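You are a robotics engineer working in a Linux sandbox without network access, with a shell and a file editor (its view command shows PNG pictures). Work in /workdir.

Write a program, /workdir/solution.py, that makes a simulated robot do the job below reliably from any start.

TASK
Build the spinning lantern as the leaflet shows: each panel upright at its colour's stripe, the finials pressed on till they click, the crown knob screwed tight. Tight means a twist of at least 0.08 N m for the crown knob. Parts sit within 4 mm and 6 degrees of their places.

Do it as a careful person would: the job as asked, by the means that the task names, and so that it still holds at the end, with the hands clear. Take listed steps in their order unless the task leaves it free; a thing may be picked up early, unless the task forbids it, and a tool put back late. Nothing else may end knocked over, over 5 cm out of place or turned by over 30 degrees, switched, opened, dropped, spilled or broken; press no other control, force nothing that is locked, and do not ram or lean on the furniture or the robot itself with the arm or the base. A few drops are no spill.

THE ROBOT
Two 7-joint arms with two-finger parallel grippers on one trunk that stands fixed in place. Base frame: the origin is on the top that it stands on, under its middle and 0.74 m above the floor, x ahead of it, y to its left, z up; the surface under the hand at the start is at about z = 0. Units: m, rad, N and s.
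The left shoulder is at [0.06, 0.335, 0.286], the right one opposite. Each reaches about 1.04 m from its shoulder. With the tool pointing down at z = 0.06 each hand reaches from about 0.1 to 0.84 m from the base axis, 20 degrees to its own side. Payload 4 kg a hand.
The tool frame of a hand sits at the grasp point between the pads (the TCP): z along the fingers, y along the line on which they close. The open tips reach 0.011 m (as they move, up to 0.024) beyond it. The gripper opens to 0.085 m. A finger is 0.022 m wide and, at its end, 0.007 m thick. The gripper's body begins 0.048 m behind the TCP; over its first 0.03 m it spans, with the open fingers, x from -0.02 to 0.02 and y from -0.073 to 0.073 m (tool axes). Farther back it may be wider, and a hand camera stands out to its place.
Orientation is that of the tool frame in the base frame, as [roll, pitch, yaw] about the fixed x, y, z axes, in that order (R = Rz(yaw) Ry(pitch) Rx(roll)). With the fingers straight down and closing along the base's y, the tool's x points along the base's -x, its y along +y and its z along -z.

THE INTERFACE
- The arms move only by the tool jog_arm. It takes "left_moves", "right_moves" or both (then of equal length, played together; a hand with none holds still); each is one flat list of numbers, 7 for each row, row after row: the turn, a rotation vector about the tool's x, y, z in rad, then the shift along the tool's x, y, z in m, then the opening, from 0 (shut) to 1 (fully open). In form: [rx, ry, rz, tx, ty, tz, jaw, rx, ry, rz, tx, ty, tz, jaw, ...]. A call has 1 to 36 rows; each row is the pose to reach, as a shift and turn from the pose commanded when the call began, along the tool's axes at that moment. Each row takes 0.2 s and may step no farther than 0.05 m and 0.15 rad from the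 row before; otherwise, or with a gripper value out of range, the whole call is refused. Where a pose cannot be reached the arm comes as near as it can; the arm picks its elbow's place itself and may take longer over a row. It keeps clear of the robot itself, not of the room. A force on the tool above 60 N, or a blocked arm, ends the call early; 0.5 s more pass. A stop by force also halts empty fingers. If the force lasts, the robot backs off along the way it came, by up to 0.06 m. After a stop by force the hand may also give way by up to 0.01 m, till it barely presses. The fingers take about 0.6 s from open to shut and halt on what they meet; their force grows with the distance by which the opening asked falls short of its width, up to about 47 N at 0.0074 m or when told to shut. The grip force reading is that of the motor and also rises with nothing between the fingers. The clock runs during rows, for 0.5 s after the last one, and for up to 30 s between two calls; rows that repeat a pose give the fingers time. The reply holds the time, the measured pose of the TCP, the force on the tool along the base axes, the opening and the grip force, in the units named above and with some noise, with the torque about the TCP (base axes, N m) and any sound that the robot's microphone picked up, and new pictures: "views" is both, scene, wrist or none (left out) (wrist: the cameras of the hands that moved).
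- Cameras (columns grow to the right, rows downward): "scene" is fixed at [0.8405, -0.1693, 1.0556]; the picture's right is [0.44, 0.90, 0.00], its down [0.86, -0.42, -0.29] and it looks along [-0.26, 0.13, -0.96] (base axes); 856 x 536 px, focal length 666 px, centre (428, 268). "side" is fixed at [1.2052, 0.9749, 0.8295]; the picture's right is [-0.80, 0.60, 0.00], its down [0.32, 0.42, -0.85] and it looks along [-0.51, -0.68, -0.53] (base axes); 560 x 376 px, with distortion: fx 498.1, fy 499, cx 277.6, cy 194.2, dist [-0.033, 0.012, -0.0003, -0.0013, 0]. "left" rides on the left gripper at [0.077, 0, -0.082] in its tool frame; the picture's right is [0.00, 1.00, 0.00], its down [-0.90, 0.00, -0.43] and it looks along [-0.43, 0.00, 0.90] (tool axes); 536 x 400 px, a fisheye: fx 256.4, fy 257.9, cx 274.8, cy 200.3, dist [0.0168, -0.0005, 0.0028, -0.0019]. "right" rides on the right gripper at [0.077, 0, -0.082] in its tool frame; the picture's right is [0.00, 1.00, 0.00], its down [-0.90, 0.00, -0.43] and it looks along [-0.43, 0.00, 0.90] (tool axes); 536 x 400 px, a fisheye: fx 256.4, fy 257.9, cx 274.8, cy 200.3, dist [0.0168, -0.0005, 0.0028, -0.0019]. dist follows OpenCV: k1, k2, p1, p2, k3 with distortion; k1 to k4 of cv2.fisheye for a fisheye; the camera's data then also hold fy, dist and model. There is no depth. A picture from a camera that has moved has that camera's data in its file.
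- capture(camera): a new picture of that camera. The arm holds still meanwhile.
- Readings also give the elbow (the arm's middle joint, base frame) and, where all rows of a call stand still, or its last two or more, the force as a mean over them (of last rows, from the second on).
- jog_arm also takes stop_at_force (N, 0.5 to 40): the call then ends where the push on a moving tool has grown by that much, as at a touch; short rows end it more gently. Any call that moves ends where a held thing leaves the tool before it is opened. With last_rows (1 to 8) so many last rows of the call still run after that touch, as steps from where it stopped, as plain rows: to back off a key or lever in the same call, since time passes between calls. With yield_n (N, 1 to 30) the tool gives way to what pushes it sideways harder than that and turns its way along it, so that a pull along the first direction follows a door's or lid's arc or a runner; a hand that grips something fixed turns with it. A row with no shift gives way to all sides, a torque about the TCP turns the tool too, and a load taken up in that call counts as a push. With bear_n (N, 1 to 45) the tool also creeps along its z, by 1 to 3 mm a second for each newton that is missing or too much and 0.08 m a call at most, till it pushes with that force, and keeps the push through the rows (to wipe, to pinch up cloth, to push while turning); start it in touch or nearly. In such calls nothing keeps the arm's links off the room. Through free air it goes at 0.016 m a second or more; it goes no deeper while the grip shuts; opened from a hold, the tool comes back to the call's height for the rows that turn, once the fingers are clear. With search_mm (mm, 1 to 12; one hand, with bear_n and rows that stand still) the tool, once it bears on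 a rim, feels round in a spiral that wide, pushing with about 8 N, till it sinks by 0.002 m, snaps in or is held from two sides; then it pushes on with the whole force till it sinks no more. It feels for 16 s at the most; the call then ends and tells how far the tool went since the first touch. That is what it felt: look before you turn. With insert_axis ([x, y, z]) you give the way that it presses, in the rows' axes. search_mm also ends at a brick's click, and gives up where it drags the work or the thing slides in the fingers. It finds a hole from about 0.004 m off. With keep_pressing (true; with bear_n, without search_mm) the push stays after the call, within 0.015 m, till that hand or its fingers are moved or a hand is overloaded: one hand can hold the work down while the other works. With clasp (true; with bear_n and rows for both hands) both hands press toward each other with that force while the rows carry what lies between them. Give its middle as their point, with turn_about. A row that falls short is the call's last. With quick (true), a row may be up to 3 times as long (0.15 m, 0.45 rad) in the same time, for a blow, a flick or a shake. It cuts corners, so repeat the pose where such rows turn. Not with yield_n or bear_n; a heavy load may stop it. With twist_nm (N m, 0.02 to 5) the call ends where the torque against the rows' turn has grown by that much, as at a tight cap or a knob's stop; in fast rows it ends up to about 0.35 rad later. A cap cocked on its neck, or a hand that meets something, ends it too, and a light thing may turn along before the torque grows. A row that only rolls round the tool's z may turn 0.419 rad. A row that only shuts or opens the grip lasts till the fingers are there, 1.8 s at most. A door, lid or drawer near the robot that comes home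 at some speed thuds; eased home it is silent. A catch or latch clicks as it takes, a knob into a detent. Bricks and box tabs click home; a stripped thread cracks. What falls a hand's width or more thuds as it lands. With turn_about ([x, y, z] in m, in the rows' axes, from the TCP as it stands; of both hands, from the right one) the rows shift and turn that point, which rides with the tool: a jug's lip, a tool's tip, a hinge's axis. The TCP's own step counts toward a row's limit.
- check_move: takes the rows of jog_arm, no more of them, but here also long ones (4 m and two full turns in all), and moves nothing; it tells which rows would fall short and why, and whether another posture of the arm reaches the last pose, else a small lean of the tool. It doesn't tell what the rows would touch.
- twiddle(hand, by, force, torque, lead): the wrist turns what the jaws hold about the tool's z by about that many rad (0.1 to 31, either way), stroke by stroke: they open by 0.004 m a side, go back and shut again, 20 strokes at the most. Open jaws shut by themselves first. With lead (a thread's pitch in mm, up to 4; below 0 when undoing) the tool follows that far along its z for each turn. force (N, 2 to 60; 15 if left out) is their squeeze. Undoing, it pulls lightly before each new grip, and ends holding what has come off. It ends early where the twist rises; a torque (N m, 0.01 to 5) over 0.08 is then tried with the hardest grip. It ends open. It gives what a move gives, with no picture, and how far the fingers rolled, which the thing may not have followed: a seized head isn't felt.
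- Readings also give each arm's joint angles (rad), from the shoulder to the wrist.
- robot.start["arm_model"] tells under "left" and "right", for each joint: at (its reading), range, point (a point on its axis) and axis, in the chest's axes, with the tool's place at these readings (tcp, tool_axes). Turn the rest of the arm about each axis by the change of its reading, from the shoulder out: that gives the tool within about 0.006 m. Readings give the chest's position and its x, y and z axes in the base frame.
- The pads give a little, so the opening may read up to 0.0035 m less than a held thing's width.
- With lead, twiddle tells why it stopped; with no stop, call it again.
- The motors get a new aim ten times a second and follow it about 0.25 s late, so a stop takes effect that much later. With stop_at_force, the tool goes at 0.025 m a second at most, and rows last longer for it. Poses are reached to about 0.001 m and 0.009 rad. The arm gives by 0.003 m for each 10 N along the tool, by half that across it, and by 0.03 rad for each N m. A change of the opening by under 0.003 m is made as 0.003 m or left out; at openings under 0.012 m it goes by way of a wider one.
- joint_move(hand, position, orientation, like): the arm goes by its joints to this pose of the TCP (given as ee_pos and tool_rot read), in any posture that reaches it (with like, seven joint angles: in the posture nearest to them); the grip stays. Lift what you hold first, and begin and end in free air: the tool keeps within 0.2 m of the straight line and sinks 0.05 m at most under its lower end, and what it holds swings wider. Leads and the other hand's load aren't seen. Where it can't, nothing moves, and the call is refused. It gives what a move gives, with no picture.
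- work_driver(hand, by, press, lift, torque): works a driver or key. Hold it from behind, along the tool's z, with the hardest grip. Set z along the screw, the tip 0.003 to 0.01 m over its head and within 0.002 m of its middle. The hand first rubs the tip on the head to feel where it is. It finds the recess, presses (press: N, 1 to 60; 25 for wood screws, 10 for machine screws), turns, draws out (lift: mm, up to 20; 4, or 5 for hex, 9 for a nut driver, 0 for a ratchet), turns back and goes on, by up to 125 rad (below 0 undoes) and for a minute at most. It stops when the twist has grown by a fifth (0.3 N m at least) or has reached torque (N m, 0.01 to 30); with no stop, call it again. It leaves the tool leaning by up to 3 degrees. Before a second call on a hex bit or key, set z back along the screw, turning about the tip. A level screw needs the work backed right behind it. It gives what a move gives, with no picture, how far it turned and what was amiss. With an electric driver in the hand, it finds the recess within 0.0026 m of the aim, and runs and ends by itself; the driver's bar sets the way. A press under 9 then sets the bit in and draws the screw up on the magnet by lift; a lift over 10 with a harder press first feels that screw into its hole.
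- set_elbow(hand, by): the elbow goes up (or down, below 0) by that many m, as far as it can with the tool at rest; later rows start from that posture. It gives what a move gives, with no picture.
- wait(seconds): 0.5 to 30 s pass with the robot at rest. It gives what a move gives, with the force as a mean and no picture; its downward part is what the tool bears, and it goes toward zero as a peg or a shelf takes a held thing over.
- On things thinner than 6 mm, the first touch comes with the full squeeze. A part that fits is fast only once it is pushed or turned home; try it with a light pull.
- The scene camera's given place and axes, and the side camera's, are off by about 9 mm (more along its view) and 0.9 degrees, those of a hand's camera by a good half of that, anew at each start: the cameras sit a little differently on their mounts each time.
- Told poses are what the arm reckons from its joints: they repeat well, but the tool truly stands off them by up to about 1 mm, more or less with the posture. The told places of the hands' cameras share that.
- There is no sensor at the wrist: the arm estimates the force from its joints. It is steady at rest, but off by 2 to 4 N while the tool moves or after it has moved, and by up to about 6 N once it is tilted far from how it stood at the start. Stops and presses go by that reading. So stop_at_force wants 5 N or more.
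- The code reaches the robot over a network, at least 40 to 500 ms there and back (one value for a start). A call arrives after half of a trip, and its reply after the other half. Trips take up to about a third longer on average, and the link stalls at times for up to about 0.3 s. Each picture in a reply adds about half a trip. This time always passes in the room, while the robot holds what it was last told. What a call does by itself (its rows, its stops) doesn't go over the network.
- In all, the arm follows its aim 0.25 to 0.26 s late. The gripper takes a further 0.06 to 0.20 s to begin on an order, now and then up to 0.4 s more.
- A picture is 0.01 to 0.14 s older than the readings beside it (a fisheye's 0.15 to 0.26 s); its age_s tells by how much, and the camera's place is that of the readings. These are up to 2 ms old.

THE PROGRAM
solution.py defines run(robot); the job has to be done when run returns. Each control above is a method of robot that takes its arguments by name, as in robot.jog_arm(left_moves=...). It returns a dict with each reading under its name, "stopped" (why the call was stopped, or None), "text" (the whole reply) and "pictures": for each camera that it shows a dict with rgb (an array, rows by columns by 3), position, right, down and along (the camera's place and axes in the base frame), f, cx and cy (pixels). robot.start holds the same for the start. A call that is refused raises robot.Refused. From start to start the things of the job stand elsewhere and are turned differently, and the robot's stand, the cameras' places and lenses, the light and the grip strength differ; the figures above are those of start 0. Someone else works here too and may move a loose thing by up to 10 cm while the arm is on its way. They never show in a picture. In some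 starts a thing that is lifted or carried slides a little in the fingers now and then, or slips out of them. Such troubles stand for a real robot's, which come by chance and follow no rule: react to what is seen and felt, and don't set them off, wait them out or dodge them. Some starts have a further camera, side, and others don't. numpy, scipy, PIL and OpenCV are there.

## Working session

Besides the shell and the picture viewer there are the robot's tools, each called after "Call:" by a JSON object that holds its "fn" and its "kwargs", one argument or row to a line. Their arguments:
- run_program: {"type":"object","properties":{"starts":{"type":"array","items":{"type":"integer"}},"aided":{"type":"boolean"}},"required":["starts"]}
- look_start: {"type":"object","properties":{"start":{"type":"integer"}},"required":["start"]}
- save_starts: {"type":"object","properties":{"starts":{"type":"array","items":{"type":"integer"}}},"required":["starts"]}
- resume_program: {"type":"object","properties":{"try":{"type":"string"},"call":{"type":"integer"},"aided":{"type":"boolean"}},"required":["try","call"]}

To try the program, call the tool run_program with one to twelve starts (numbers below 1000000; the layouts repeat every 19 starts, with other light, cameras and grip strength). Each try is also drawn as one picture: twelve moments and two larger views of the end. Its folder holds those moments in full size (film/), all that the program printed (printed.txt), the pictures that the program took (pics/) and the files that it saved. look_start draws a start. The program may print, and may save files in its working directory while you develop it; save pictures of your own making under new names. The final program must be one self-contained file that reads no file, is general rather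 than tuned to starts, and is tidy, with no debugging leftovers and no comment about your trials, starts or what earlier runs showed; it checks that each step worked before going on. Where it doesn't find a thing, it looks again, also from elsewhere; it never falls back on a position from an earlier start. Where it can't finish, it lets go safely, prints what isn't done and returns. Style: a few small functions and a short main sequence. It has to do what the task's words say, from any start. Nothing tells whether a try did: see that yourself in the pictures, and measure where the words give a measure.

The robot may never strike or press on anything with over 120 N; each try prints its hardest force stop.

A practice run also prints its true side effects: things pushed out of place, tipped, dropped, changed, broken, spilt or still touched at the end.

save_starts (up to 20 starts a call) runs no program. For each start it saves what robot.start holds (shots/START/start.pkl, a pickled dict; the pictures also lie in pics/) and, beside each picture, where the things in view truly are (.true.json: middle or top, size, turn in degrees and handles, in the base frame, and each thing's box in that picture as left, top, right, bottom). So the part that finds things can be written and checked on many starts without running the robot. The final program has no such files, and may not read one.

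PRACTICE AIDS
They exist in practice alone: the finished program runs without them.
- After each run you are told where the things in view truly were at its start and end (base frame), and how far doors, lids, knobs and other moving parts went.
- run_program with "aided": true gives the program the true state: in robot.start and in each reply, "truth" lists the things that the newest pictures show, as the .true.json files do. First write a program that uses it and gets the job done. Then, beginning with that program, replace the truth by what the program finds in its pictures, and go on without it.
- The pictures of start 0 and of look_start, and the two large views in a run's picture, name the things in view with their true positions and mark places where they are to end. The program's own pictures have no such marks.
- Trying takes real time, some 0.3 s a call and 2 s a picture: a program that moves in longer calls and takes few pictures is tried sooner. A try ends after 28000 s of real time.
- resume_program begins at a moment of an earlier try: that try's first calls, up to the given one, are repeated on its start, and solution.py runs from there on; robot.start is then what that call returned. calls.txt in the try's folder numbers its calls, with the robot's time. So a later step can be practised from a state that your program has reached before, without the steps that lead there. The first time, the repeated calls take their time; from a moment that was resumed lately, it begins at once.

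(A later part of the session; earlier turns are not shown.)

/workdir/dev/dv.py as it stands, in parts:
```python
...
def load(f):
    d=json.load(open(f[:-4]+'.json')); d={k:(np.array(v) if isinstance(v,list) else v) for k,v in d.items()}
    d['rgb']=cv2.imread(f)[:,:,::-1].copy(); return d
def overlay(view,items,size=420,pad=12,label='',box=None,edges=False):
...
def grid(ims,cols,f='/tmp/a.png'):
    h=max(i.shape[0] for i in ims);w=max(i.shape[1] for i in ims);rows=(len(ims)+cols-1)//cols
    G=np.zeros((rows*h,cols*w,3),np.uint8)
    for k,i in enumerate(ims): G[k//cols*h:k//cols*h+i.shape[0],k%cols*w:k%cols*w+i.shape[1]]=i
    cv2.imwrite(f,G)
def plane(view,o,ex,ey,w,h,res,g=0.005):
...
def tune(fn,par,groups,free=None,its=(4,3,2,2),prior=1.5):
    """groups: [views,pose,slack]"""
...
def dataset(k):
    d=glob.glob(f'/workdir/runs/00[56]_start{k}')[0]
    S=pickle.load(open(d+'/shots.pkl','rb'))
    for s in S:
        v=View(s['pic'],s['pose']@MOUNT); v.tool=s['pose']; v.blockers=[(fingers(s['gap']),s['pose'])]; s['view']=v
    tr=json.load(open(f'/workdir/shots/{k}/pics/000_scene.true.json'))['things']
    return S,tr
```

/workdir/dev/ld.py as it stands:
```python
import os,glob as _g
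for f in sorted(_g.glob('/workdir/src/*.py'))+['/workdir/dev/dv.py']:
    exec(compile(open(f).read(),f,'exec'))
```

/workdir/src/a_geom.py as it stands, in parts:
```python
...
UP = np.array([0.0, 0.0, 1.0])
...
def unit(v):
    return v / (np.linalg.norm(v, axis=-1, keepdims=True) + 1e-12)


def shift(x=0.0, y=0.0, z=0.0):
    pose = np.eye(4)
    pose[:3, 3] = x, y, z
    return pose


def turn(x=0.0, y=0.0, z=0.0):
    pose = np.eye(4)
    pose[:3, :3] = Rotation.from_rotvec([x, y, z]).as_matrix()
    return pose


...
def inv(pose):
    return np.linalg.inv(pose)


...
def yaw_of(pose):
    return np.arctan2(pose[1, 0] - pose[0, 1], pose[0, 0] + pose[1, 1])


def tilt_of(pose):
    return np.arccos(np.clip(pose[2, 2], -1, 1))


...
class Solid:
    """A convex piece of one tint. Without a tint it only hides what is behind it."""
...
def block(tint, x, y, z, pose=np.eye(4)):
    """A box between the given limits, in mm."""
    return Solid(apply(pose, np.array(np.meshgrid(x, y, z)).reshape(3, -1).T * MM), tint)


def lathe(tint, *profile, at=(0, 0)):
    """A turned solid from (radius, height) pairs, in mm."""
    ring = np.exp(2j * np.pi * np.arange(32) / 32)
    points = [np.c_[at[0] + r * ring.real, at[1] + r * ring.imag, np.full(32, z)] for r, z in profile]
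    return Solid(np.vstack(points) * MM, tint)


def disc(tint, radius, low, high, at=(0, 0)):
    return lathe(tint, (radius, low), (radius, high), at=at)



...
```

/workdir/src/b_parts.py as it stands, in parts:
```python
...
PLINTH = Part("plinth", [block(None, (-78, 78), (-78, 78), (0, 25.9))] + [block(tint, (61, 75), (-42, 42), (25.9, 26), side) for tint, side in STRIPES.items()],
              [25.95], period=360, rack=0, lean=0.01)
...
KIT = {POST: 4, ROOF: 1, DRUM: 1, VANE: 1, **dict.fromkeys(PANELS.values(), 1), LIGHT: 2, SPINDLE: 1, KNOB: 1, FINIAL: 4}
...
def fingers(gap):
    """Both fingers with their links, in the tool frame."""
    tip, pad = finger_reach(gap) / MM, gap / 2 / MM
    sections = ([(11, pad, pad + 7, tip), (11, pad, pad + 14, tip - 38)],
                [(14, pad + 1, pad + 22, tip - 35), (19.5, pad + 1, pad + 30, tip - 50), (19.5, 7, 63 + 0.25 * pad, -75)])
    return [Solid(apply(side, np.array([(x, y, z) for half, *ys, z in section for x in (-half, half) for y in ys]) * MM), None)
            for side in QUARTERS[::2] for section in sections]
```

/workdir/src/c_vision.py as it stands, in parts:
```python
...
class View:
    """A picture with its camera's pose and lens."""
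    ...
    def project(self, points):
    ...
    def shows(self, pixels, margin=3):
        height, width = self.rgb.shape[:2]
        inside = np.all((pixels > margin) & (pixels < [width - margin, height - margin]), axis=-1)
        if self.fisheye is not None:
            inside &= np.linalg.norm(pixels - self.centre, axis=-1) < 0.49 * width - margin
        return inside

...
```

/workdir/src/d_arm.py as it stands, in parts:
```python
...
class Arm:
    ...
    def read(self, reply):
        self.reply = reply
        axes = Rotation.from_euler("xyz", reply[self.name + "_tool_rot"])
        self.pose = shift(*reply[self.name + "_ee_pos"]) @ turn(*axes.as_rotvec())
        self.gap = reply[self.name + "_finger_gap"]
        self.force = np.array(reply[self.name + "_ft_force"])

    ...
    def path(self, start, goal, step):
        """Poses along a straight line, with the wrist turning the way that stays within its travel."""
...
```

```bash
cd /workdir; grep -n 'bear_n' runs/007_start7/calls.txt | cut -c1-600 | head -3; awk -F'[ :]' 'NR>=255 && NR<=262' runs/007_start7/calls.txt | cut -c1-300; echo; awk '/PICK finial/{c++} c>=2' runs/007_start7/log.txt | grep -A7 "feel\|height" | grep -v 'fit \|view\|--'| cut -c1-260; grep -h -A1 'bear_n' runs/007_start{0,14}/log.txt | cut -c1-330
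```

```text
255 428.1 s jog_arm
256 428.2 s capture
257 429.3 s jog_arm
258 430.8 s jog_arm
259 434.3 s jog_arm
260 437.3 s jog_arm
261 438.2 s jog_arm
262 440.1 s jog_arm

   height -1.9 lateral [ 1.2452 -0.5213]
    l play12 {'bear_n': 45, 'insert_axis': [0.002823126499634276, -0.00013196489371617082, 0.9999960062630423]} t 463.9 p [0.6125 0.0882 0.1663] err [-0.0 -0.0 0.0 | -0.0 0.0 -0.0] gap 0.016 37.0 F [-5.   3.1 45.9] q6 1.2 q7 -0.0 ey 0.23  {'heard': 'snap'}
      TEXT time: 463.9 | left_ee_pos: [0.6125, 0.0882, 0.1663] | left_t ... left joints allow a turn about the tool's z of: [3.665, -3.491] | heard: snap
   pressed to -4.7
    l play2  t 464.9 p [0.6126 0.088  0.1663] err [0.1 0.1 1.0 | -0.0 0.0 -0.0] gap 0.016 36.7 F [-4.8  3.8 44.4] q6 1.2 q7 -0.0 ey 0.23  
    l play1  t 466.7 p [0.6111 0.0886 0.1665] err [-1.5 0.1 0.5 | -0.1 -0.4 -0.1] gap 0.0256 0.1 F [-1.   1.2 -0.9] q6 1.2 q7 -0.0 ey 0.23  
    l play4  t 468.1 p [0.6065 0.0889 0.1774] err [-6.6 1.3 33.5 | 0.5 -1.4 -0.0] gap 0.0256 0.1 F [-2.1  1.4  2.4] q6 1.3 q7 -0.1 ey 0.23  
   height -0.9 lateral [0.0608 0.2407]
    l play12 {'bear_n': 45, 'insert_axis': [0.17990582396611668, -4.627373811512104e-05, 0.9836838376032281]} t 493.5 p [0.465  0.0258 0.1674] err [0.0 -0.0 0.0 | -0.0 -0.0 -0.0] gap 0.0156 37.1 F [-4.   5.  44.8] q6 1.2 q7 0.5 ey 0.20  {'heard': 'snap'}
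      TEXT time: 493.5 | left_ee_pos: [0.465, 0.0258, 0.1674] | left_to ... left joints allow a turn about the tool's z of: [2.967, -4.538] | heard: snap
   pressed to -4.6
    l play2  t 494.5 p [0.465  0.0257 0.1674] err [0.3 0.0 1.0 | 0.0 0.1 -0.0] gap 0.0156 36.7 F [-3.9  4.9 44.7] q6 1.2 q7 0.5 ey 0.20  
    l play1  t 496.4 p [0.4636 0.0261 0.1678] err [-0.5 1.4 0.3 | -0.1 0.1 -0.0] gap 0.0264 0.1 F [-0.8  0.7 -0.6] q6 1.2 q7 0.5 ey 0.20  
    l play4  t 497.8 p [0.4626 0.0294 0.1852] err [0.5 2.6 27.1 | -1.2 -0.8 0.2] gap 0.0264 0.0 F [-1.4  1.9 -1.5] q6 1.3 q7 0.5 ey 0.20  
    r play3 {'bear_n': 10, 'search_mm': 4, 'insert_axis': [0.33786235881635146, 0.004805635652495272, 0.94118326183641]} t 437.3 p [ 0.628  -0.0138  0.2271] err [0.0 0.0 0.0 | -0.0 -0.0 0.0] gap 0.0033 41.6 F [-0.7 -0.5  7.4] q6 1.2 q7 -1.9 ey -0.22  {'the right tool went since the first touch': [-0.0034, 0.0028, -0.0074]}
      TEXT time: 437.3 | left_ee_pos: [0.4499, 0.4605, 0.319] | left_to ... right joints allow a turn about the tool's z of: [1.396, -5.585] | the right tool went since the first touch: [-0.0034, 0.0028, -0.0074]
--
    r play3 {'bear_n': 10, 'search_mm': 4, 'insert_axis': [0.3372914844617751, 0.0070275642566683056, 0.9413740318546026]} t 457.2 p [ 0.6329 -0.0094  0.2156] err [-0.0 0.0 0.0 | -0.0 0.0 -0.0] gap 0.0027 41.5 F [-0.1  3.3  8.4] q6 1.2 q7 -1.8 ey -0.21  {'the right tool went since the first touch': [0.003, 0.002, -0.0068]}
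      TEXT time: 457.2 | left_ee_pos: [0.4499, 0.4606, 0.319] | left_to ... right joints allow a turn about the tool's z of: [1.396, -5.585] | the right tool went since the first touch: [0.003, 0.002, -0.0068]
--
    r play3 {'bear_n': 10, 'search_mm': 4, 'insert_axis': [0.3416970350422888, 0.00012186918080470134, 0.9398101517813111]} t 526.6 p [ 0.6456 -0.438   0.111 ] err [-0.0 0.0 -0.0 | 0.0 -0.0 -0.0] gap 0.0033 41.1 F [-2.4 -2.6  7.8] q6 1.7 q7 -0.3 ey -0.44  {'the right tool went since the first touch': [-0.0009, 0.0048, -0.0031]}
      TEXT time: 526.6 | left_ee_pos: [0.4499, 0.4605, 0.319] | left_to ... right joints allow a turn about the tool's z of: [2.967, -3.491] | the right tool went since the first touch: [-0.0009, 0.0048, -0.0031]
--
    l play12 {'bear_n': 45, 'insert_axis': [-0.1825585752169147, -0.00018365303850363253, 0.9831949617885205]} t 594.0 p [ 0.6259 -0.0725  0.1684] err [0.0 0.0 0.0 | 0.0 -0.0 0.0] gap 0.0159 46.7 F [ 0.8 -2.3  1.2] q6 1.3 q7 0.9 ey 0.19 stopped in row 12 (left hand): the arm was blocked (hand on something outside); the commanded
      TEXT time: 594.0 | left_ee_pos: [0.6259, -0.0725, 0.1684] | left_ ... left joints allow a turn about the tool's z of: [2.443, -4.363] | heard: snap | stops so far: 1 | stopped in row 12 (left hand): the arm was blocked (hand on something outside); the commanded pose is now the measured one
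--
    l play12 {'bear_n': 45, 'insert_axis': [-0.1902062328301813, 0.0002643781797393918, 0.9817441209891344]} t 620.5 p [0.6516 0.0354 0.1681] err [0.0 -0.0 0.0 | -0.0 0.0 0.0] gap 0.0156 47.1 F [-4.5  1.3 44.8] q6 1.2 q7 1.0 ey 0.26  {'heard': 'snap', 'stops so far': 1}
      TEXT time: 620.5 | left_ee_pos: [0.6516, 0.0354, 0.1681] | left_t ... left joints allow a turn about the tool's z of: [2.269, -4.538] | heard: snap | stops so far: 1
--
    l play12 {'bear_n': 45, 'insert_axis': [0.0026832948256196904, 0.000208772039662763, 0.9999963781649978]} t 649.8 p [ 0.5208 -0.0522  0.1663] err [-0.0 0.0 0.0 | 0.0 -0.0 -0.0] gap 0.0156 47.1 F [-1.9  2.1 44.2] q6 1.2 q7 -0.0 ey 0.16  {'stops so far': 1}
      TEXT time: 649.8 | left_ee_pos: [0.5208, -0.0522, 0.1663] | left_ ... left joints allow a turn about the tool's z of: [3.491, -3.665] | stops so far: 1
--
    r play3 {'bear_n': 10, 'search_mm': 4, 'insert_axis': [0.003386988405554527, -0.001020502396554771, 0.9999937434226265]} t 245.3 p [0.5469 0.0141 0.146 ] err [0.0 0.0 0.0 | -0.0 -0.0 0.0] gap 0.0161 42.8 F [0.9 0.1 6.8] q6 1.2 q7 0.3 ey -0.17  {'the right tool went since the first touch': [0.0001, -0.001, -0.0005]}
      TEXT time: 245.3 | left_ee_pos: [0.4492, 0.4595, 0.3205] | left_t ... right joints allow a turn about the tool's z of: [3.84, -3.142] | the right tool went since the first touch: [0.0001, -0.001, -0.0005]
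--
    l play12 {'bear_n': 45, 'insert_axis': [-0.17667736608052004, 0.0001759157304940901, 0.9842688034111942]} t 560.1 p [ 0.5978 -0.0493  0.1683] err [0.0 0.0 0.0 | 0.0 -0.0 -0.0] gap 0.0156 42.7 F [-2.2  4.2 45.6] q6 1.0 q7 0.0 ey 0.17  
      TEXT time: 560.1 | left_ee_pos: [0.5978, -0.0493, 0.1683] | left_ ... left joints allow a turn about the tool's z of: [3.491, -3.665]
--
    l play12 {'bear_n': 45, 'insert_axis': [-0.0016149617897112663, 0.00026863755424790035, 0.9999986598652426]} t 590.8 p [0.6133 0.0597 0.1664] err [0.0 0.0 0.0 | -0.0 -0.0 -0.0] gap 0.0161 42.5 F [-4.7  4.5 44.3] q6 1.2 q7 -0.1 ey 0.20  {'heard': 'snap'}
      TEXT time: 590.8 | left_ee_pos: [0.6133, 0.0597, 0.1664] | left_t ... left joints allow a turn about the tool's z of: [3.665, -3.491] | heard: snap
--
    l play12 {'bear_n': 45, 'insert_axis': [0.16334111529075593, 0.00023215534058406448, 0.9865696256014929]} t 624.5 p [ 0.4886 -0.0408  0.1673] err [-0.0 -0.0 0.0 | 0.0 0.0 -0.0] gap 0.0156 42.1 F [-6.   2.3 44.7] q6 1.4 q7 0.3 ey 0.15  {'heard': 'snap'}
      TEXT time: 624.5 | left_ee_pos: [0.4886, -0.0408, 0.1673] | left_ ... left joints allow a turn about the tool's z of: [3.142, -4.014] | heard: snap
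```

```bash
cd /workdir; for k in 0 7 14; do echo == $k; grep -h "PICK fin\|heard'\|pressed\|placed finial" runs/007_start$k/log.txt | sed 's/insert_axis[^}]*}//' | cut -c1-240; done;  awk '/PICK yellow/{c=1} /PICK roof/{c=0} c==1' runs/007_start0/log.txt | sed 's/insert_axis[^}]*}//' | cut -c1-220 | head -42
```

```text
== 0
    l play4  t 561.9 p [ 0.579  -0.006   0.1899] err [-0.2 0.0 0.2 | 0.2 -0.2 -0.1] gap 0.0237 46.9 F [ 2.  -0.2 -1.3] q6 1.4 q7 0.1 ey 0.18  {'heard': 'thud'}
PICK finial left cost 0.60 grip [-2.8 0.7 29.0 | 176.5 -23.2 15.4] at [643.2 312.1 7.0 | 0.1 -0.0 4.6]
    l play12 {'bear_n': 45, ' t 594.0 p [ 0.6259 -0.0725  0.1684] err [0.0 0.0 0.0 | 0.0 -0.0 0.0] gap 0.0159 46.7 F [ 0.8 -2.3  1.2] q6 1.3 q7 0.9 ey 0.19 stopped in row 12 (left hand): the arm was blocked (hand on something outside); the 
   pressed to -4.4
  fit placed finial v64 sup 0.92/18 d [0.4 -0.1 -0.2 | 0.1 0.1 -0.0] at [623.3 -72.7 143.2 | 0.1 -0.0 -72.7]
PICK finial left cost 0.45 grip [-0.7 2.8 29.0 | 137.6 -105.6 12.0] at [641.0 216.2 7.0 | -0.0 -0.0 -1.8]
    l play12 {'bear_n': 45, ' t 620.5 p [0.6516 0.0354 0.1681] err [0.0 -0.0 0.0 | -0.0 0.0 0.0] gap 0.0156 47.1 F [-4.5  1.3 44.8] q6 1.2 q7 1.0 ey 0.26  {'heard': 'snap', 'stops so far': 1}
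   pressed to -5.3
  fit placed finial v67 sup 0.89/14 d [-0.2 -0.4 -0.2 | 0.0 0.1 0.0] at [647.2 34.8 143.2 | 0.0 0.1 -12.6]
PICK finial left cost 0.31 grip [0.0 -0.0 27.5 | -180.0 0.0 0.0] at [642.0 264.0 7.0 | 0.1 0.1 4.5]
   pressed to -4.5
  fit placed finial v70 sup 0.97/29 d [0.5 -0.4 -0.3 | 0.0 0.1 0.1] at [515.4 -48.4 143.1 | 0.0 0.1 -42.8]
== 7
PICK finial left cost 0.17 grip [0.0 0.0 27.5 | 166.3 68.9 -0.0] at [657.9 379.5 6.3 | 0.1 -0.1 -1.5]
   pressed to -5.0
  fit placed finial v63 sup 0.76/30 d [0.6 0.5 -0.8 | -0.1 0.1 -0.1] at [563.6 -11.6 143.0 | -0.0 0.2 -83.1]
PICK finial left cost 0.18 grip [0.0 0.0 27.5 | 166.3 68.9 -0.0] at [658.6 331.3 6.3 | -0.0 -0.0 -1.1]
    l play12 {'bear_n': 45, ' t 463.9 p [0.6125 0.0882 0.1663] err [-0.0 -0.0 0.0 | -0.0 0.0 -0.0] gap 0.016 37.0 F [-5.   3.1 45.9] q6 1.2 q7 -0.0 ey 0.23  {'heard': 'snap'}
   pressed to -4.7
  fit placed finial v66 sup 0.87/29 d [0.7 0.9 -0.9 | -0.2 0.0 -0.0] at [606.8 89.8 142.9 | -0.2 0.2 -67.9]
PICK finial left cost 0.18 grip [0.7 2.8 29.0 | 137.6 105.6 -12.0] at [659.3 283.2 6.6 | -0.1 0.1 3.4]
    l play12 {'bear_n': 45, ' t 493.5 p [0.465  0.0258 0.1674] err [0.0 -0.0 0.0 | -0.0 -0.0 -0.0] gap 0.0156 37.1 F [-4.   5.  44.8] q6 1.2 q7 0.5 ey 0.20  {'heard': 'snap'}
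   pressed to -4.6
  fit placed finial v69 sup 0.78/29 d [0.2 1.1 -1.1 | -0.2 0.1 0.0] at [461.7 30.9 142.6 | 0.0 0.3 -157.9]
== 14
PICK finial left cost 0.30 grip [-2.8 -0.7 29.0 | -176.5 -23.2 -15.4] at [665.6 320.8 6.9 | 0.1 0.0 -15.0]
   pressed to -4.2
  fit placed finial v63 sup 0.81/29 d [0.5 -0.1 -0.4 | -0.0 0.1 -0.1] at [593.4 -47.7 142.9 | 0.0 0.1 -52.1]
PICK finial left cost 0.15 grip [0.0 -0.0 27.5 | -180.0 0.0 0.0] at [664.7 272.8 7.2 | -0.0 -0.1 -4.8]
    l play12 {'bear_n': 45, ' t 590.8 p [0.6133 0.0597 0.1664] err [0.0 0.0 0.0 | -0.0 -0.0 -0.0] gap 0.0161 42.5 F [-4.7  4.5 44.3] q6 1.2 q7 -0.1 ey 0.20  {'heard': 'snap'}
   pressed to -4.6
  fit placed finial v66 sup 0.90/30 d [1.1 0.2 -1.0 | -0.0 0.2 0.1] at [607.3 61.7 142.2 | 0.0 0.2 -22.1]
PICK finial left cost 0.17 grip [0.7 2.8 29.0 | 137.6 105.6 -12.0] at [663.1 224.8 7.3 | 0.0 0.0 -0.1]
    l play12 {'bear_n': 45, ' t 624.5 p [ 0.4886 -0.0408  0.1673] err [-0.0 -0.0 0.0 | 0.0 0.0 -0.0] gap 0.0156 42.1 F [-6.   2.3 44.7] q6 1.4 q7 0.3 ey 0.15  {'heard': 'snap'}
   pressed to -5.2
  fit placed finial v69 sup 0.94/30 d [0.2 0.5 -0.7 | -0.2 0.1 -0.1] at [484.0 -33.9 142.5 | -0.0 0.3 -142.1]
PICK yellow panel right cost 1.42 grip [0.0 5.6 111.7 | 116.4 116.4 -20.5] at [594.7 -324.9 8.0 | 0.1 -2.0 -0.2]
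    r play14  t 382.8 p [ 0.5896 -0.3195  0.1688] err [0.3 -1.2 0.8 | -0.1 -0.1 0.1] gap 0.0189 0.2 F [0.3 2.  0.8] q6 1.1 q7 1.1 ey -0.28  
  view 53 right
  fit sight yellow panel v53 sup 0.91/178 d [-0.0 -0.3 0.0 | -0.5 -0.1 0.1] at [594.6 -325.2 8.0 | -0.4 -2.1 -0.1]
  fit both yellow panel v53 sup 0.88/463 d [-0.5 0.1 0.0 | -0.1 0.2 0.1] at [594.2 -324.8 8.0 | -0.0 -1.8 -0.0]
    r play2  t 384.2 p [ 0.5898 -0.3187  0.1543] err [0.2 0.2 -0.5 | 0.2 0.2 0.1] gap 0.0189 0.1 F [-0.6  0.5 -0.1] q6 1.1 q7 1.1 ey -0.28  
    r play8 {'stop_at_force': 8} t 386.5 p [ 0.5905 -0.3188  0.1194] err [0.4 -0.2 0.2 | 0.1 0.2 0.1] gap 0.0189 0.1 F [-0.9  0.7  1.2] q6 1.0 q7 1.1 ey -0.28  
    r play1  t 387.8 p [ 0.5907 -0.3187  0.1197] err [0.4 -0.0 -0.2 | 0.1 0.2 0.1] gap 0.0027 41.7 F [-0.6  0.8  1.2] q6 1.0 q7 1.1 ey -0.28  
    r play4  t 389.3 p [ 0.5896 -0.3192  0.1501] err [-0.2 -0.2 -0.4 | 0.1 0.2 0.1] gap 0.0027 41.4 F [ 0.7  1.4 -1.6] q6 1.1 q7 1.1 ey -0.28  
    r play28  t 392.5 p [ 0.605  -0.2066  0.2789] err [212.5 -6.5 -77.5 | -43.1 1.6 -118.5] gap 0.0027 41.6 F [ 0.9  1.2 -0.2] q6 2.0 q7 0.2 ey -0.24  
  view 54 right
  fit load yellow panel v54 sup 0.65/96 d [0.3 0.1 -0.3 | -0.1 -0.3 0.2] at [601.6 -211.2 166.9 | -0.5 -1.5 -63.6]
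   in hand change [0.2 -0.2 0.2 | -0.3 -0.1 -0.1]
  fit plinth plinth v54 sup 0.87/54 d [-0.0 -0.0 -0.0 | 0.0 -0.0 0.1] at [578.2 -2.2 -0.0 | -0.0 -0.0 -9.8]
  fit host post v54 sup 0.65/76 d [0.2 -0.1 -0.0 | 0.1 -0.2 -0.0] at [623.1 -65.7 10.0 | 0.2 -0.1 80.0]
  fit host post v54 sup 0.00/0 d [0.0 0.0 -0.0 | 0.0 -0.0 -0.0] at [641.8 42.7 10.0 | 0.0 -0.3 -10.1]
   offsets [[ 0.3018 -0.3828 -0.0082]
 [-0.9048  0.1242 -0.013 ]]
    r play17  t 393.8 p [ 0.607  -0.2006  0.2814] err [172.8 -8.5 -64.6 | -41.0 2.0 -115.6] gap 0.0027 41.2 F [0.  0.4 0.5] q6 2.1 q7 0.1 ey -0.25  
    r play18  t 394.8 p [ 0.6089 -0.1934  0.2835] err [156.9 -9.3 -87.0 | -37.7 2.5 -110.7] gap 0.0027 41.9 F [-1.2 -0.1 -0.7] q6 2.0 q7 0.1 ey -0.24  
    r play36 {'stop_at_force': 8} t 402.7 p [ 0.6133 -0.1532  0.2729] err [0.4 0.6 0.9 | -0.4 0.3 -0.0] gap 0.0027 41.4 F [ 0.4 -2.2 -0.4] q6 1.3 q7 -1.7 ey -0.28  
    r play36 {'stop_at_force': 8} t 410.6 p [ 0.6221 -0.0838  0.2562] err [-0.1 0.5 1.4 | -0.4 0.3 -0.0] gap 0.0027 41.1 F [-1.1 -2.   1.1] q6 1.2 q7 -1.8 ey -0.25  
    r play35 {'stop_at_force': 8} t 418.3 p [ 0.6315 -0.0184  0.244 ] err [-0.1 -0.8 -2.6 | 0.0 0.8 -0.1] gap 0.0027 41.6 F [ 0.3 -2.7  5. ] q6 1.2 q7 -2.0 ey -0.21  
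    r play27 {'stop_at_force': 8} t 419.8 p [ 0.6318 -0.0162  0.2357] err [-1.3 -0.6 0.6 | -0.1 0.1 -0.4] gap 0.0027 41.7 F [ 0.6  1.8 -0.3] q6 1.2 q7 -1.9 ey -0.21 stopped in row 4 (right hand): the force on the tool ch
   height 97.7 lateral [0.5916 1.1492]
    r play3 {'bear_n': 10, 'search_mm': 4, ' t 437.3 p [ 0.628  -0.0138  0.2271] err [0.0 0.0 0.0 | -0.0 -0.0 0.0] gap 0.0033 41.6 F [-0.7 -0.5  7.4] q6 1.2 q7 -1.9 ey -0.22  {'the right tool went since the first touch':
      TEXT time: 437.3 | left_ee_pos: [0.4499, 0.4605, 0.319] | left_to ... right joints allow a turn about the tool's z of: [1.396, -5.585] | the right tool went since the first touch: [-0.0034, 0.0028, -0.0074]
    r play2  t 438.4 p [ 0.628  -0.0139  0.2271] err [0.6 0.0 1.4 | -0.0 -0.1 0.0] gap 0.0033 41.1 F [-0.6 -0.6  6.1] q6 1.2 q7 -1.9 ey -0.22  
    r play24 {'stop_at_force': 8} t 439.9 p [ 0.6292 -0.0115  0.2228] err [-2.4 -0.9 0.8 | 0.5 -0.2 0.0] gap 0.0033 41.1 F [-0.1  0.5  1.6] q6 1.2 q7 -1.9 ey -0.21 stopped in row 4 (right hand): the force on the tool cha
   height 84.8 lateral [-2.0084  5.8492]
    r play3 {'bear_n': 10, 'search_mm': 4, ' t 457.2 p [ 0.6329 -0.0094  0.2156] err [-0.0 0.0 0.0 | -0.0 0.0 -0.0] gap 0.0027 41.5 F [-0.1  3.3  8.4] q6 1.2 q7 -1.8 ey -0.21  {'the right tool went since the first touch'
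      TEXT time: 457.2 | left_ee_pos: [0.4499, 0.4606, 0.319] | left_to ... right joints allow a turn about the tool's z of: [1.396, -5.585] | the right tool went since the first touch: [0.003, 0.002, -0.0068]
    r play2  t 458.3 p [ 0.6331 -0.0099  0.2157] err [0.9 -0.2 1.2 | -0.0 0.0 -0.0] gap 0.0033 42.0 F [0.2 3.  6.1] q6 1.2 q7 -1.8 ey -0.21  
    r play22 {'stop_at_force': 8} t 460.4 p [ 0.6333 -0.0053  0.1959] err [-4.2 0.2 1.6 | 0.3 -0.6 -0.2] gap 0.0033 40.7 F [-0.2  4.1  1.2] q6 1.1 q7 -1.8 ey -0.21 stopped in row 7 (right hand): the force on the tool cha
   height 57.9 lateral [ 2.0916 12.0492]
    r play1  t 462.0 p [ 0.6338 -0.0063  0.1951] err [-3.0 -0.4 2.0 | 0.2 -0.4 -0.2] gap 0.0141 0.1 F [-0.3  0.4 -0.3] q6 1.1 q7 -1.8 ey -0.21  
    r play4  t 463.5 p [ 0.634  -0.0074  0.2396] err [-1.9 -0.7 2.1 | 0.4 -0.4 -0.2] gap 0.0141 0.0 F [-0.6 -0.1  0. ] q6 1.2 q7 -1.9 ey -0.21  
  view 55 right
  fit placed yellow panel v55 sup 0.37/123 d [0.2 -0.1 0.0 | 0.1 0.5 1.3] at [632.3 -11.5 83.9 | -0.8 0.3 171.4]
PICK red panel right cost 1.26 grip [-0.0 -25.6 111.7 | -116.4 116.4 20.5] at [652.7 -324.6 8.0 | 0.4 -2.0 -0.0]
    r play12  t 467.0 p [ 0.6484 -0.3508  0.1693] err [-0.1 0.4 0.3 | -0.2 0.1 0.3] gap 0.0189 0.1 F [-0.8 -0.4 -0.3] q6 1.3 q7 -1.2 ey -0.38  
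  view 56 right
```

```bash
cd /workdir; cat >> dev/dv.py <<'EOF'
def stream(f):
    out=[]
    with open(f,'rb') as h:
        while True:
            try: out.append(pickle.load(h))
            except EOFError: return out
PARTS={p.name:p for p in [PLINTH,*KIT]}
def runviews(d):
    V={}
    for s in stream(d+'/views.pkl'):
        v=View(dict(rgb=s['rgb'],f=s['focal'][0],fy=s['focal'][1],cx=s['centre'][0],cy=s['centre'][1],dist=s['fisheye'],model='fisheye'),s['tool']@s['camera'])
        v.tool=s['tool'];v.gap=s['gap'];v.hand=s['hand'];v.n=s['n'];v.blockers=[(fingers(s['gap']),s['tool'])];V[s['n']]=v
    return V
def blk(f): return [([Solid(p,t) for p,t in b],w) for b,w in f['blockers']]
def rundir(a):
    r,k=a.split(':'); return glob.glob(f'/workdir/runs/{int(r):03d}_*start{k}')[0]
EOF
cat > dev/show.py <<'EOF'
# usage: show.py size cols run:start:view[:label] ...   (label 'raw' = whole picture)
exec(open('/workdir/dev/ld.py').read())
size,cols=int(sys.argv[1]),int(sys.argv[2]); ims=[]; C={}
for a in sys.argv[3:]:
    r,k,n,*lab=a.split(':'); d=rundir(r+':'+k)
    if d not in C: C[d]=runviews(d),(stream(d+'/fits.pkl') if os.path.exists(d+'/fits.pkl') else [])
    V,F=C[d]; v=V[int(n)]
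    if lab==['raw']:
        im=cv2.resize(v.rgb.astype(np.uint8)[:,:,::-1],(size,size*400//536),interpolation=cv2.INTER_AREA); cv2.putText(im,a,(3,14),0,.45,(255,0,255),1); ims.append(im); continue
    for f in F:
        if f['n']==int(n) and (not lab or f['label']==lab[0]):
            v.blockers=blk(f); ims.append(overlay(v,[(PARTS[f['part']].solids,f['pose'])],size=size,pad=25,label=f"{k}:{n} {f['label']} {f['part']} {f['support']:.2f}"))
grid(ims,cols)
EOF
python3 dev/show.py 400 4 7:7:47:load 7:7:50:load 7:7:53:load 7:7:56:load 7:7:57:placed 7:7:32:host 7:7:62:load 7:7:62:host
```

```text
(no output)
```

View /tmp/a.png

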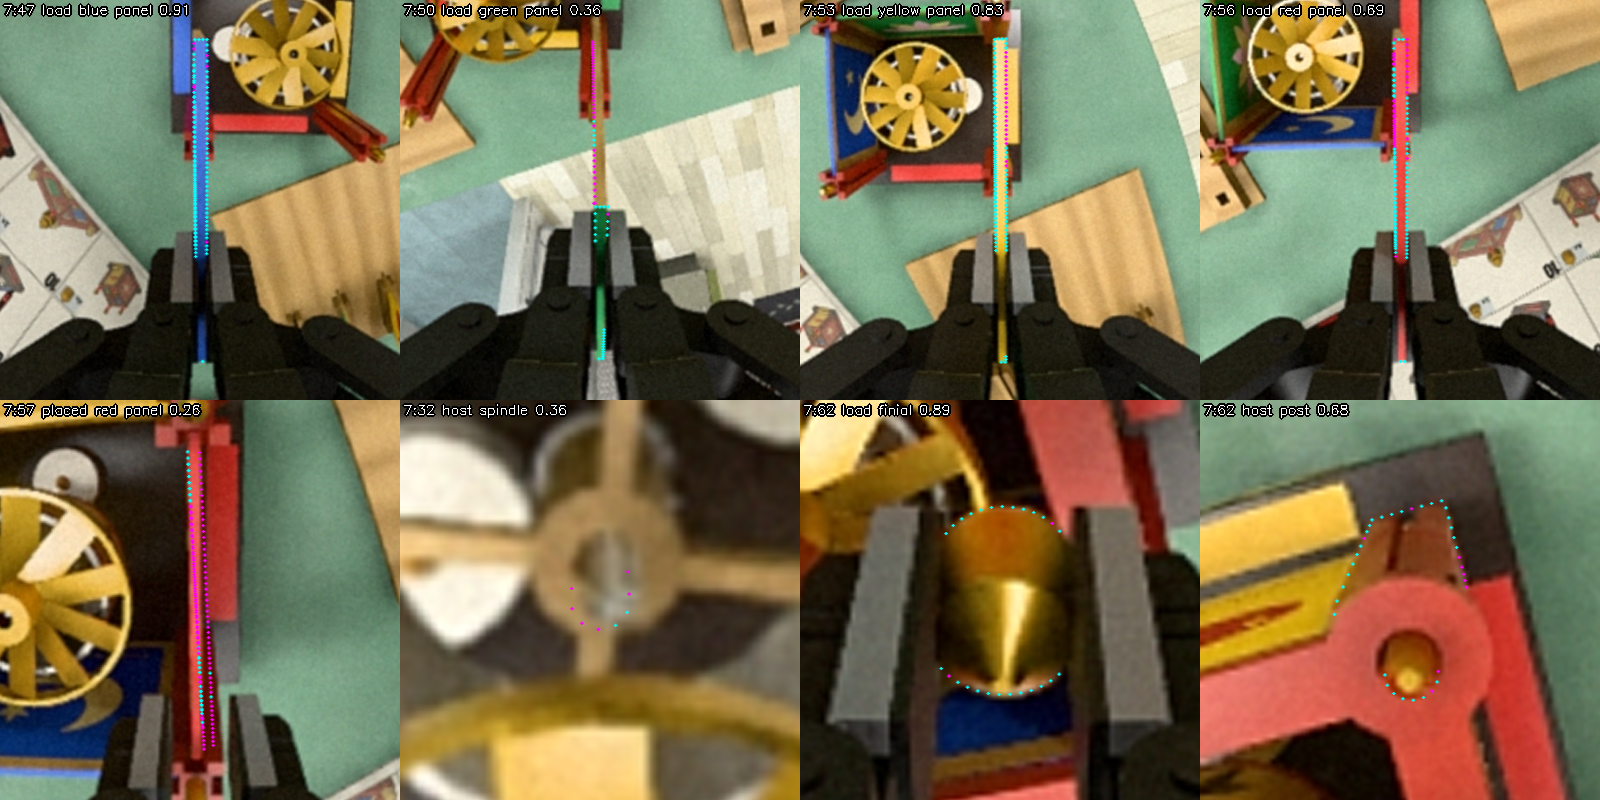

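```bash
cd /workdir; cat > /tmp/t7.py <<'EOF'
exec(open('/workdir/dev/ld.py').read())
D={k:(runviews(rundir(f'7:{k}')),stream(rundir(f'7:{k}')+'/fits.pkl')) for k in (0,7,14)}
def groups(name,z,slack,hand,nmax=6,label='both'):
    G=[]
    for k,(V,F) in D.items():
        for f in [f for f in F if f['part']==name and f['label']==label][:nmax]:
            p=shift(f['pose'][0,3],f['pose'][1,3],z)@turn(z=yaw_of(f['pose']))
            if tilt_of(f['pose'])>.06: continue
            vs=[v for n,v in V.items() if n<=18 and v.hand==hand and v.shows(v.project(p[:3,3]),20)]
            vs=sorted(vs,key=lambda v:np.linalg.norm(v.pose[:3,3]-p[:3,3]))[:3]
            for v in vs: v.pose=v.tool@V[f['n']].pose.copy()*0+v.tool@inv(V[f['n']].tool)@V[f['n']].pose
            v=V[f['n']]; v.blockers=[(fingers(v.gap),v.tool)]
            G.append([vs+[v],p,slack])
    return G
def post(w=9,top=127.5,r=3.5,z1=139,r2=1.9,z2=143): return [block(None, (-5, 5), (-5, 5), (0, 16)), block("red", (-w, w), (-w, w), (16, top)), lathe("gold", (r, top), (r, z1), (r2, z2))]
def fin(r=8,z1=14,r2=.7,z2=22,z0=0): return [lathe("gold", (r, z0), (r, z1), (r2, z2))]
def vane(r=35.6,z0=0,z1=6,rh=2.9,z2=20): return [disc("gold", r, z0, z1), disc(None, 8, 0, z2), disc("dark", rh, z2, z2+.05)]
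ims=[]
ims+=tune(post,dict(w=9,top=127.5,r=3.5,z1=139,r2=1.9,z2=143),groups('post',.010,(2,2,.05,.3,.3,3),'left',2))[3::4][:4]
ims+=tune(fin,dict(r=8,z1=14,r2=.7,z2=22,z0=0),groups('finial',.008,(2,2,.05,.1,.1,.1),'left',3),free=['r','z1','r2','z2'])[-4:]
ims+=tune(vane,dict(r=35.6,z0=0,z1=6,rh=2.9,z2=20),groups('vane wheel',.008,(2,2,.05,.1,.1,.1),'right'))[:4]
grid(ims,4)
EOF
python3 /tmp/t7.py | grep -v '^    '
cat > /tmp/t8.py <<'EOF'
exec(open('/workdir/dev/ld.py').read())
CAL=pickle.load(open('/workdir/dev/cal.pkl','rb'))
ims=[]
for k in range(1,16):
    S,tr=dataset(k); P=np.array([t['centre'] for t in tr if 'post' in t['name']]); o=P.mean(0); o[2]=.008
    ex=unit(P[0]-P[-1]); ex*=np.sign(ex[0]); ey=np.cross(UP,ex)
    s=[s for s in S if s['hand']=='left'][6]; v=s['view']; v.pose=s['pose']@CAL[k,'left']
    im=plane(v,o+ey*.11,ey,-ex,.17,.17,.0011,g=.05); cv2.putText(im,str(k),(3,14),0,.5,(255,0,255),2); ims.append(im)
grid(ims,5,'/tmp/b.png')
EOF
python3 /tmp/t8.py
```

```text
post {'w': 9.02, 'top': 126.6, 'r': 3.38, 'z1': 138.85, 'r2': 1.75, 'z2': 142.42}
fin {'r': 8.03, 'z1': 13.76, 'r2': 0.7, 'z2': 22.0}
vane {'r': 35.37, 'z0': -0.17, 'z1': 6.9, 'rh': 2.93, 'z2': 21.22}
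```

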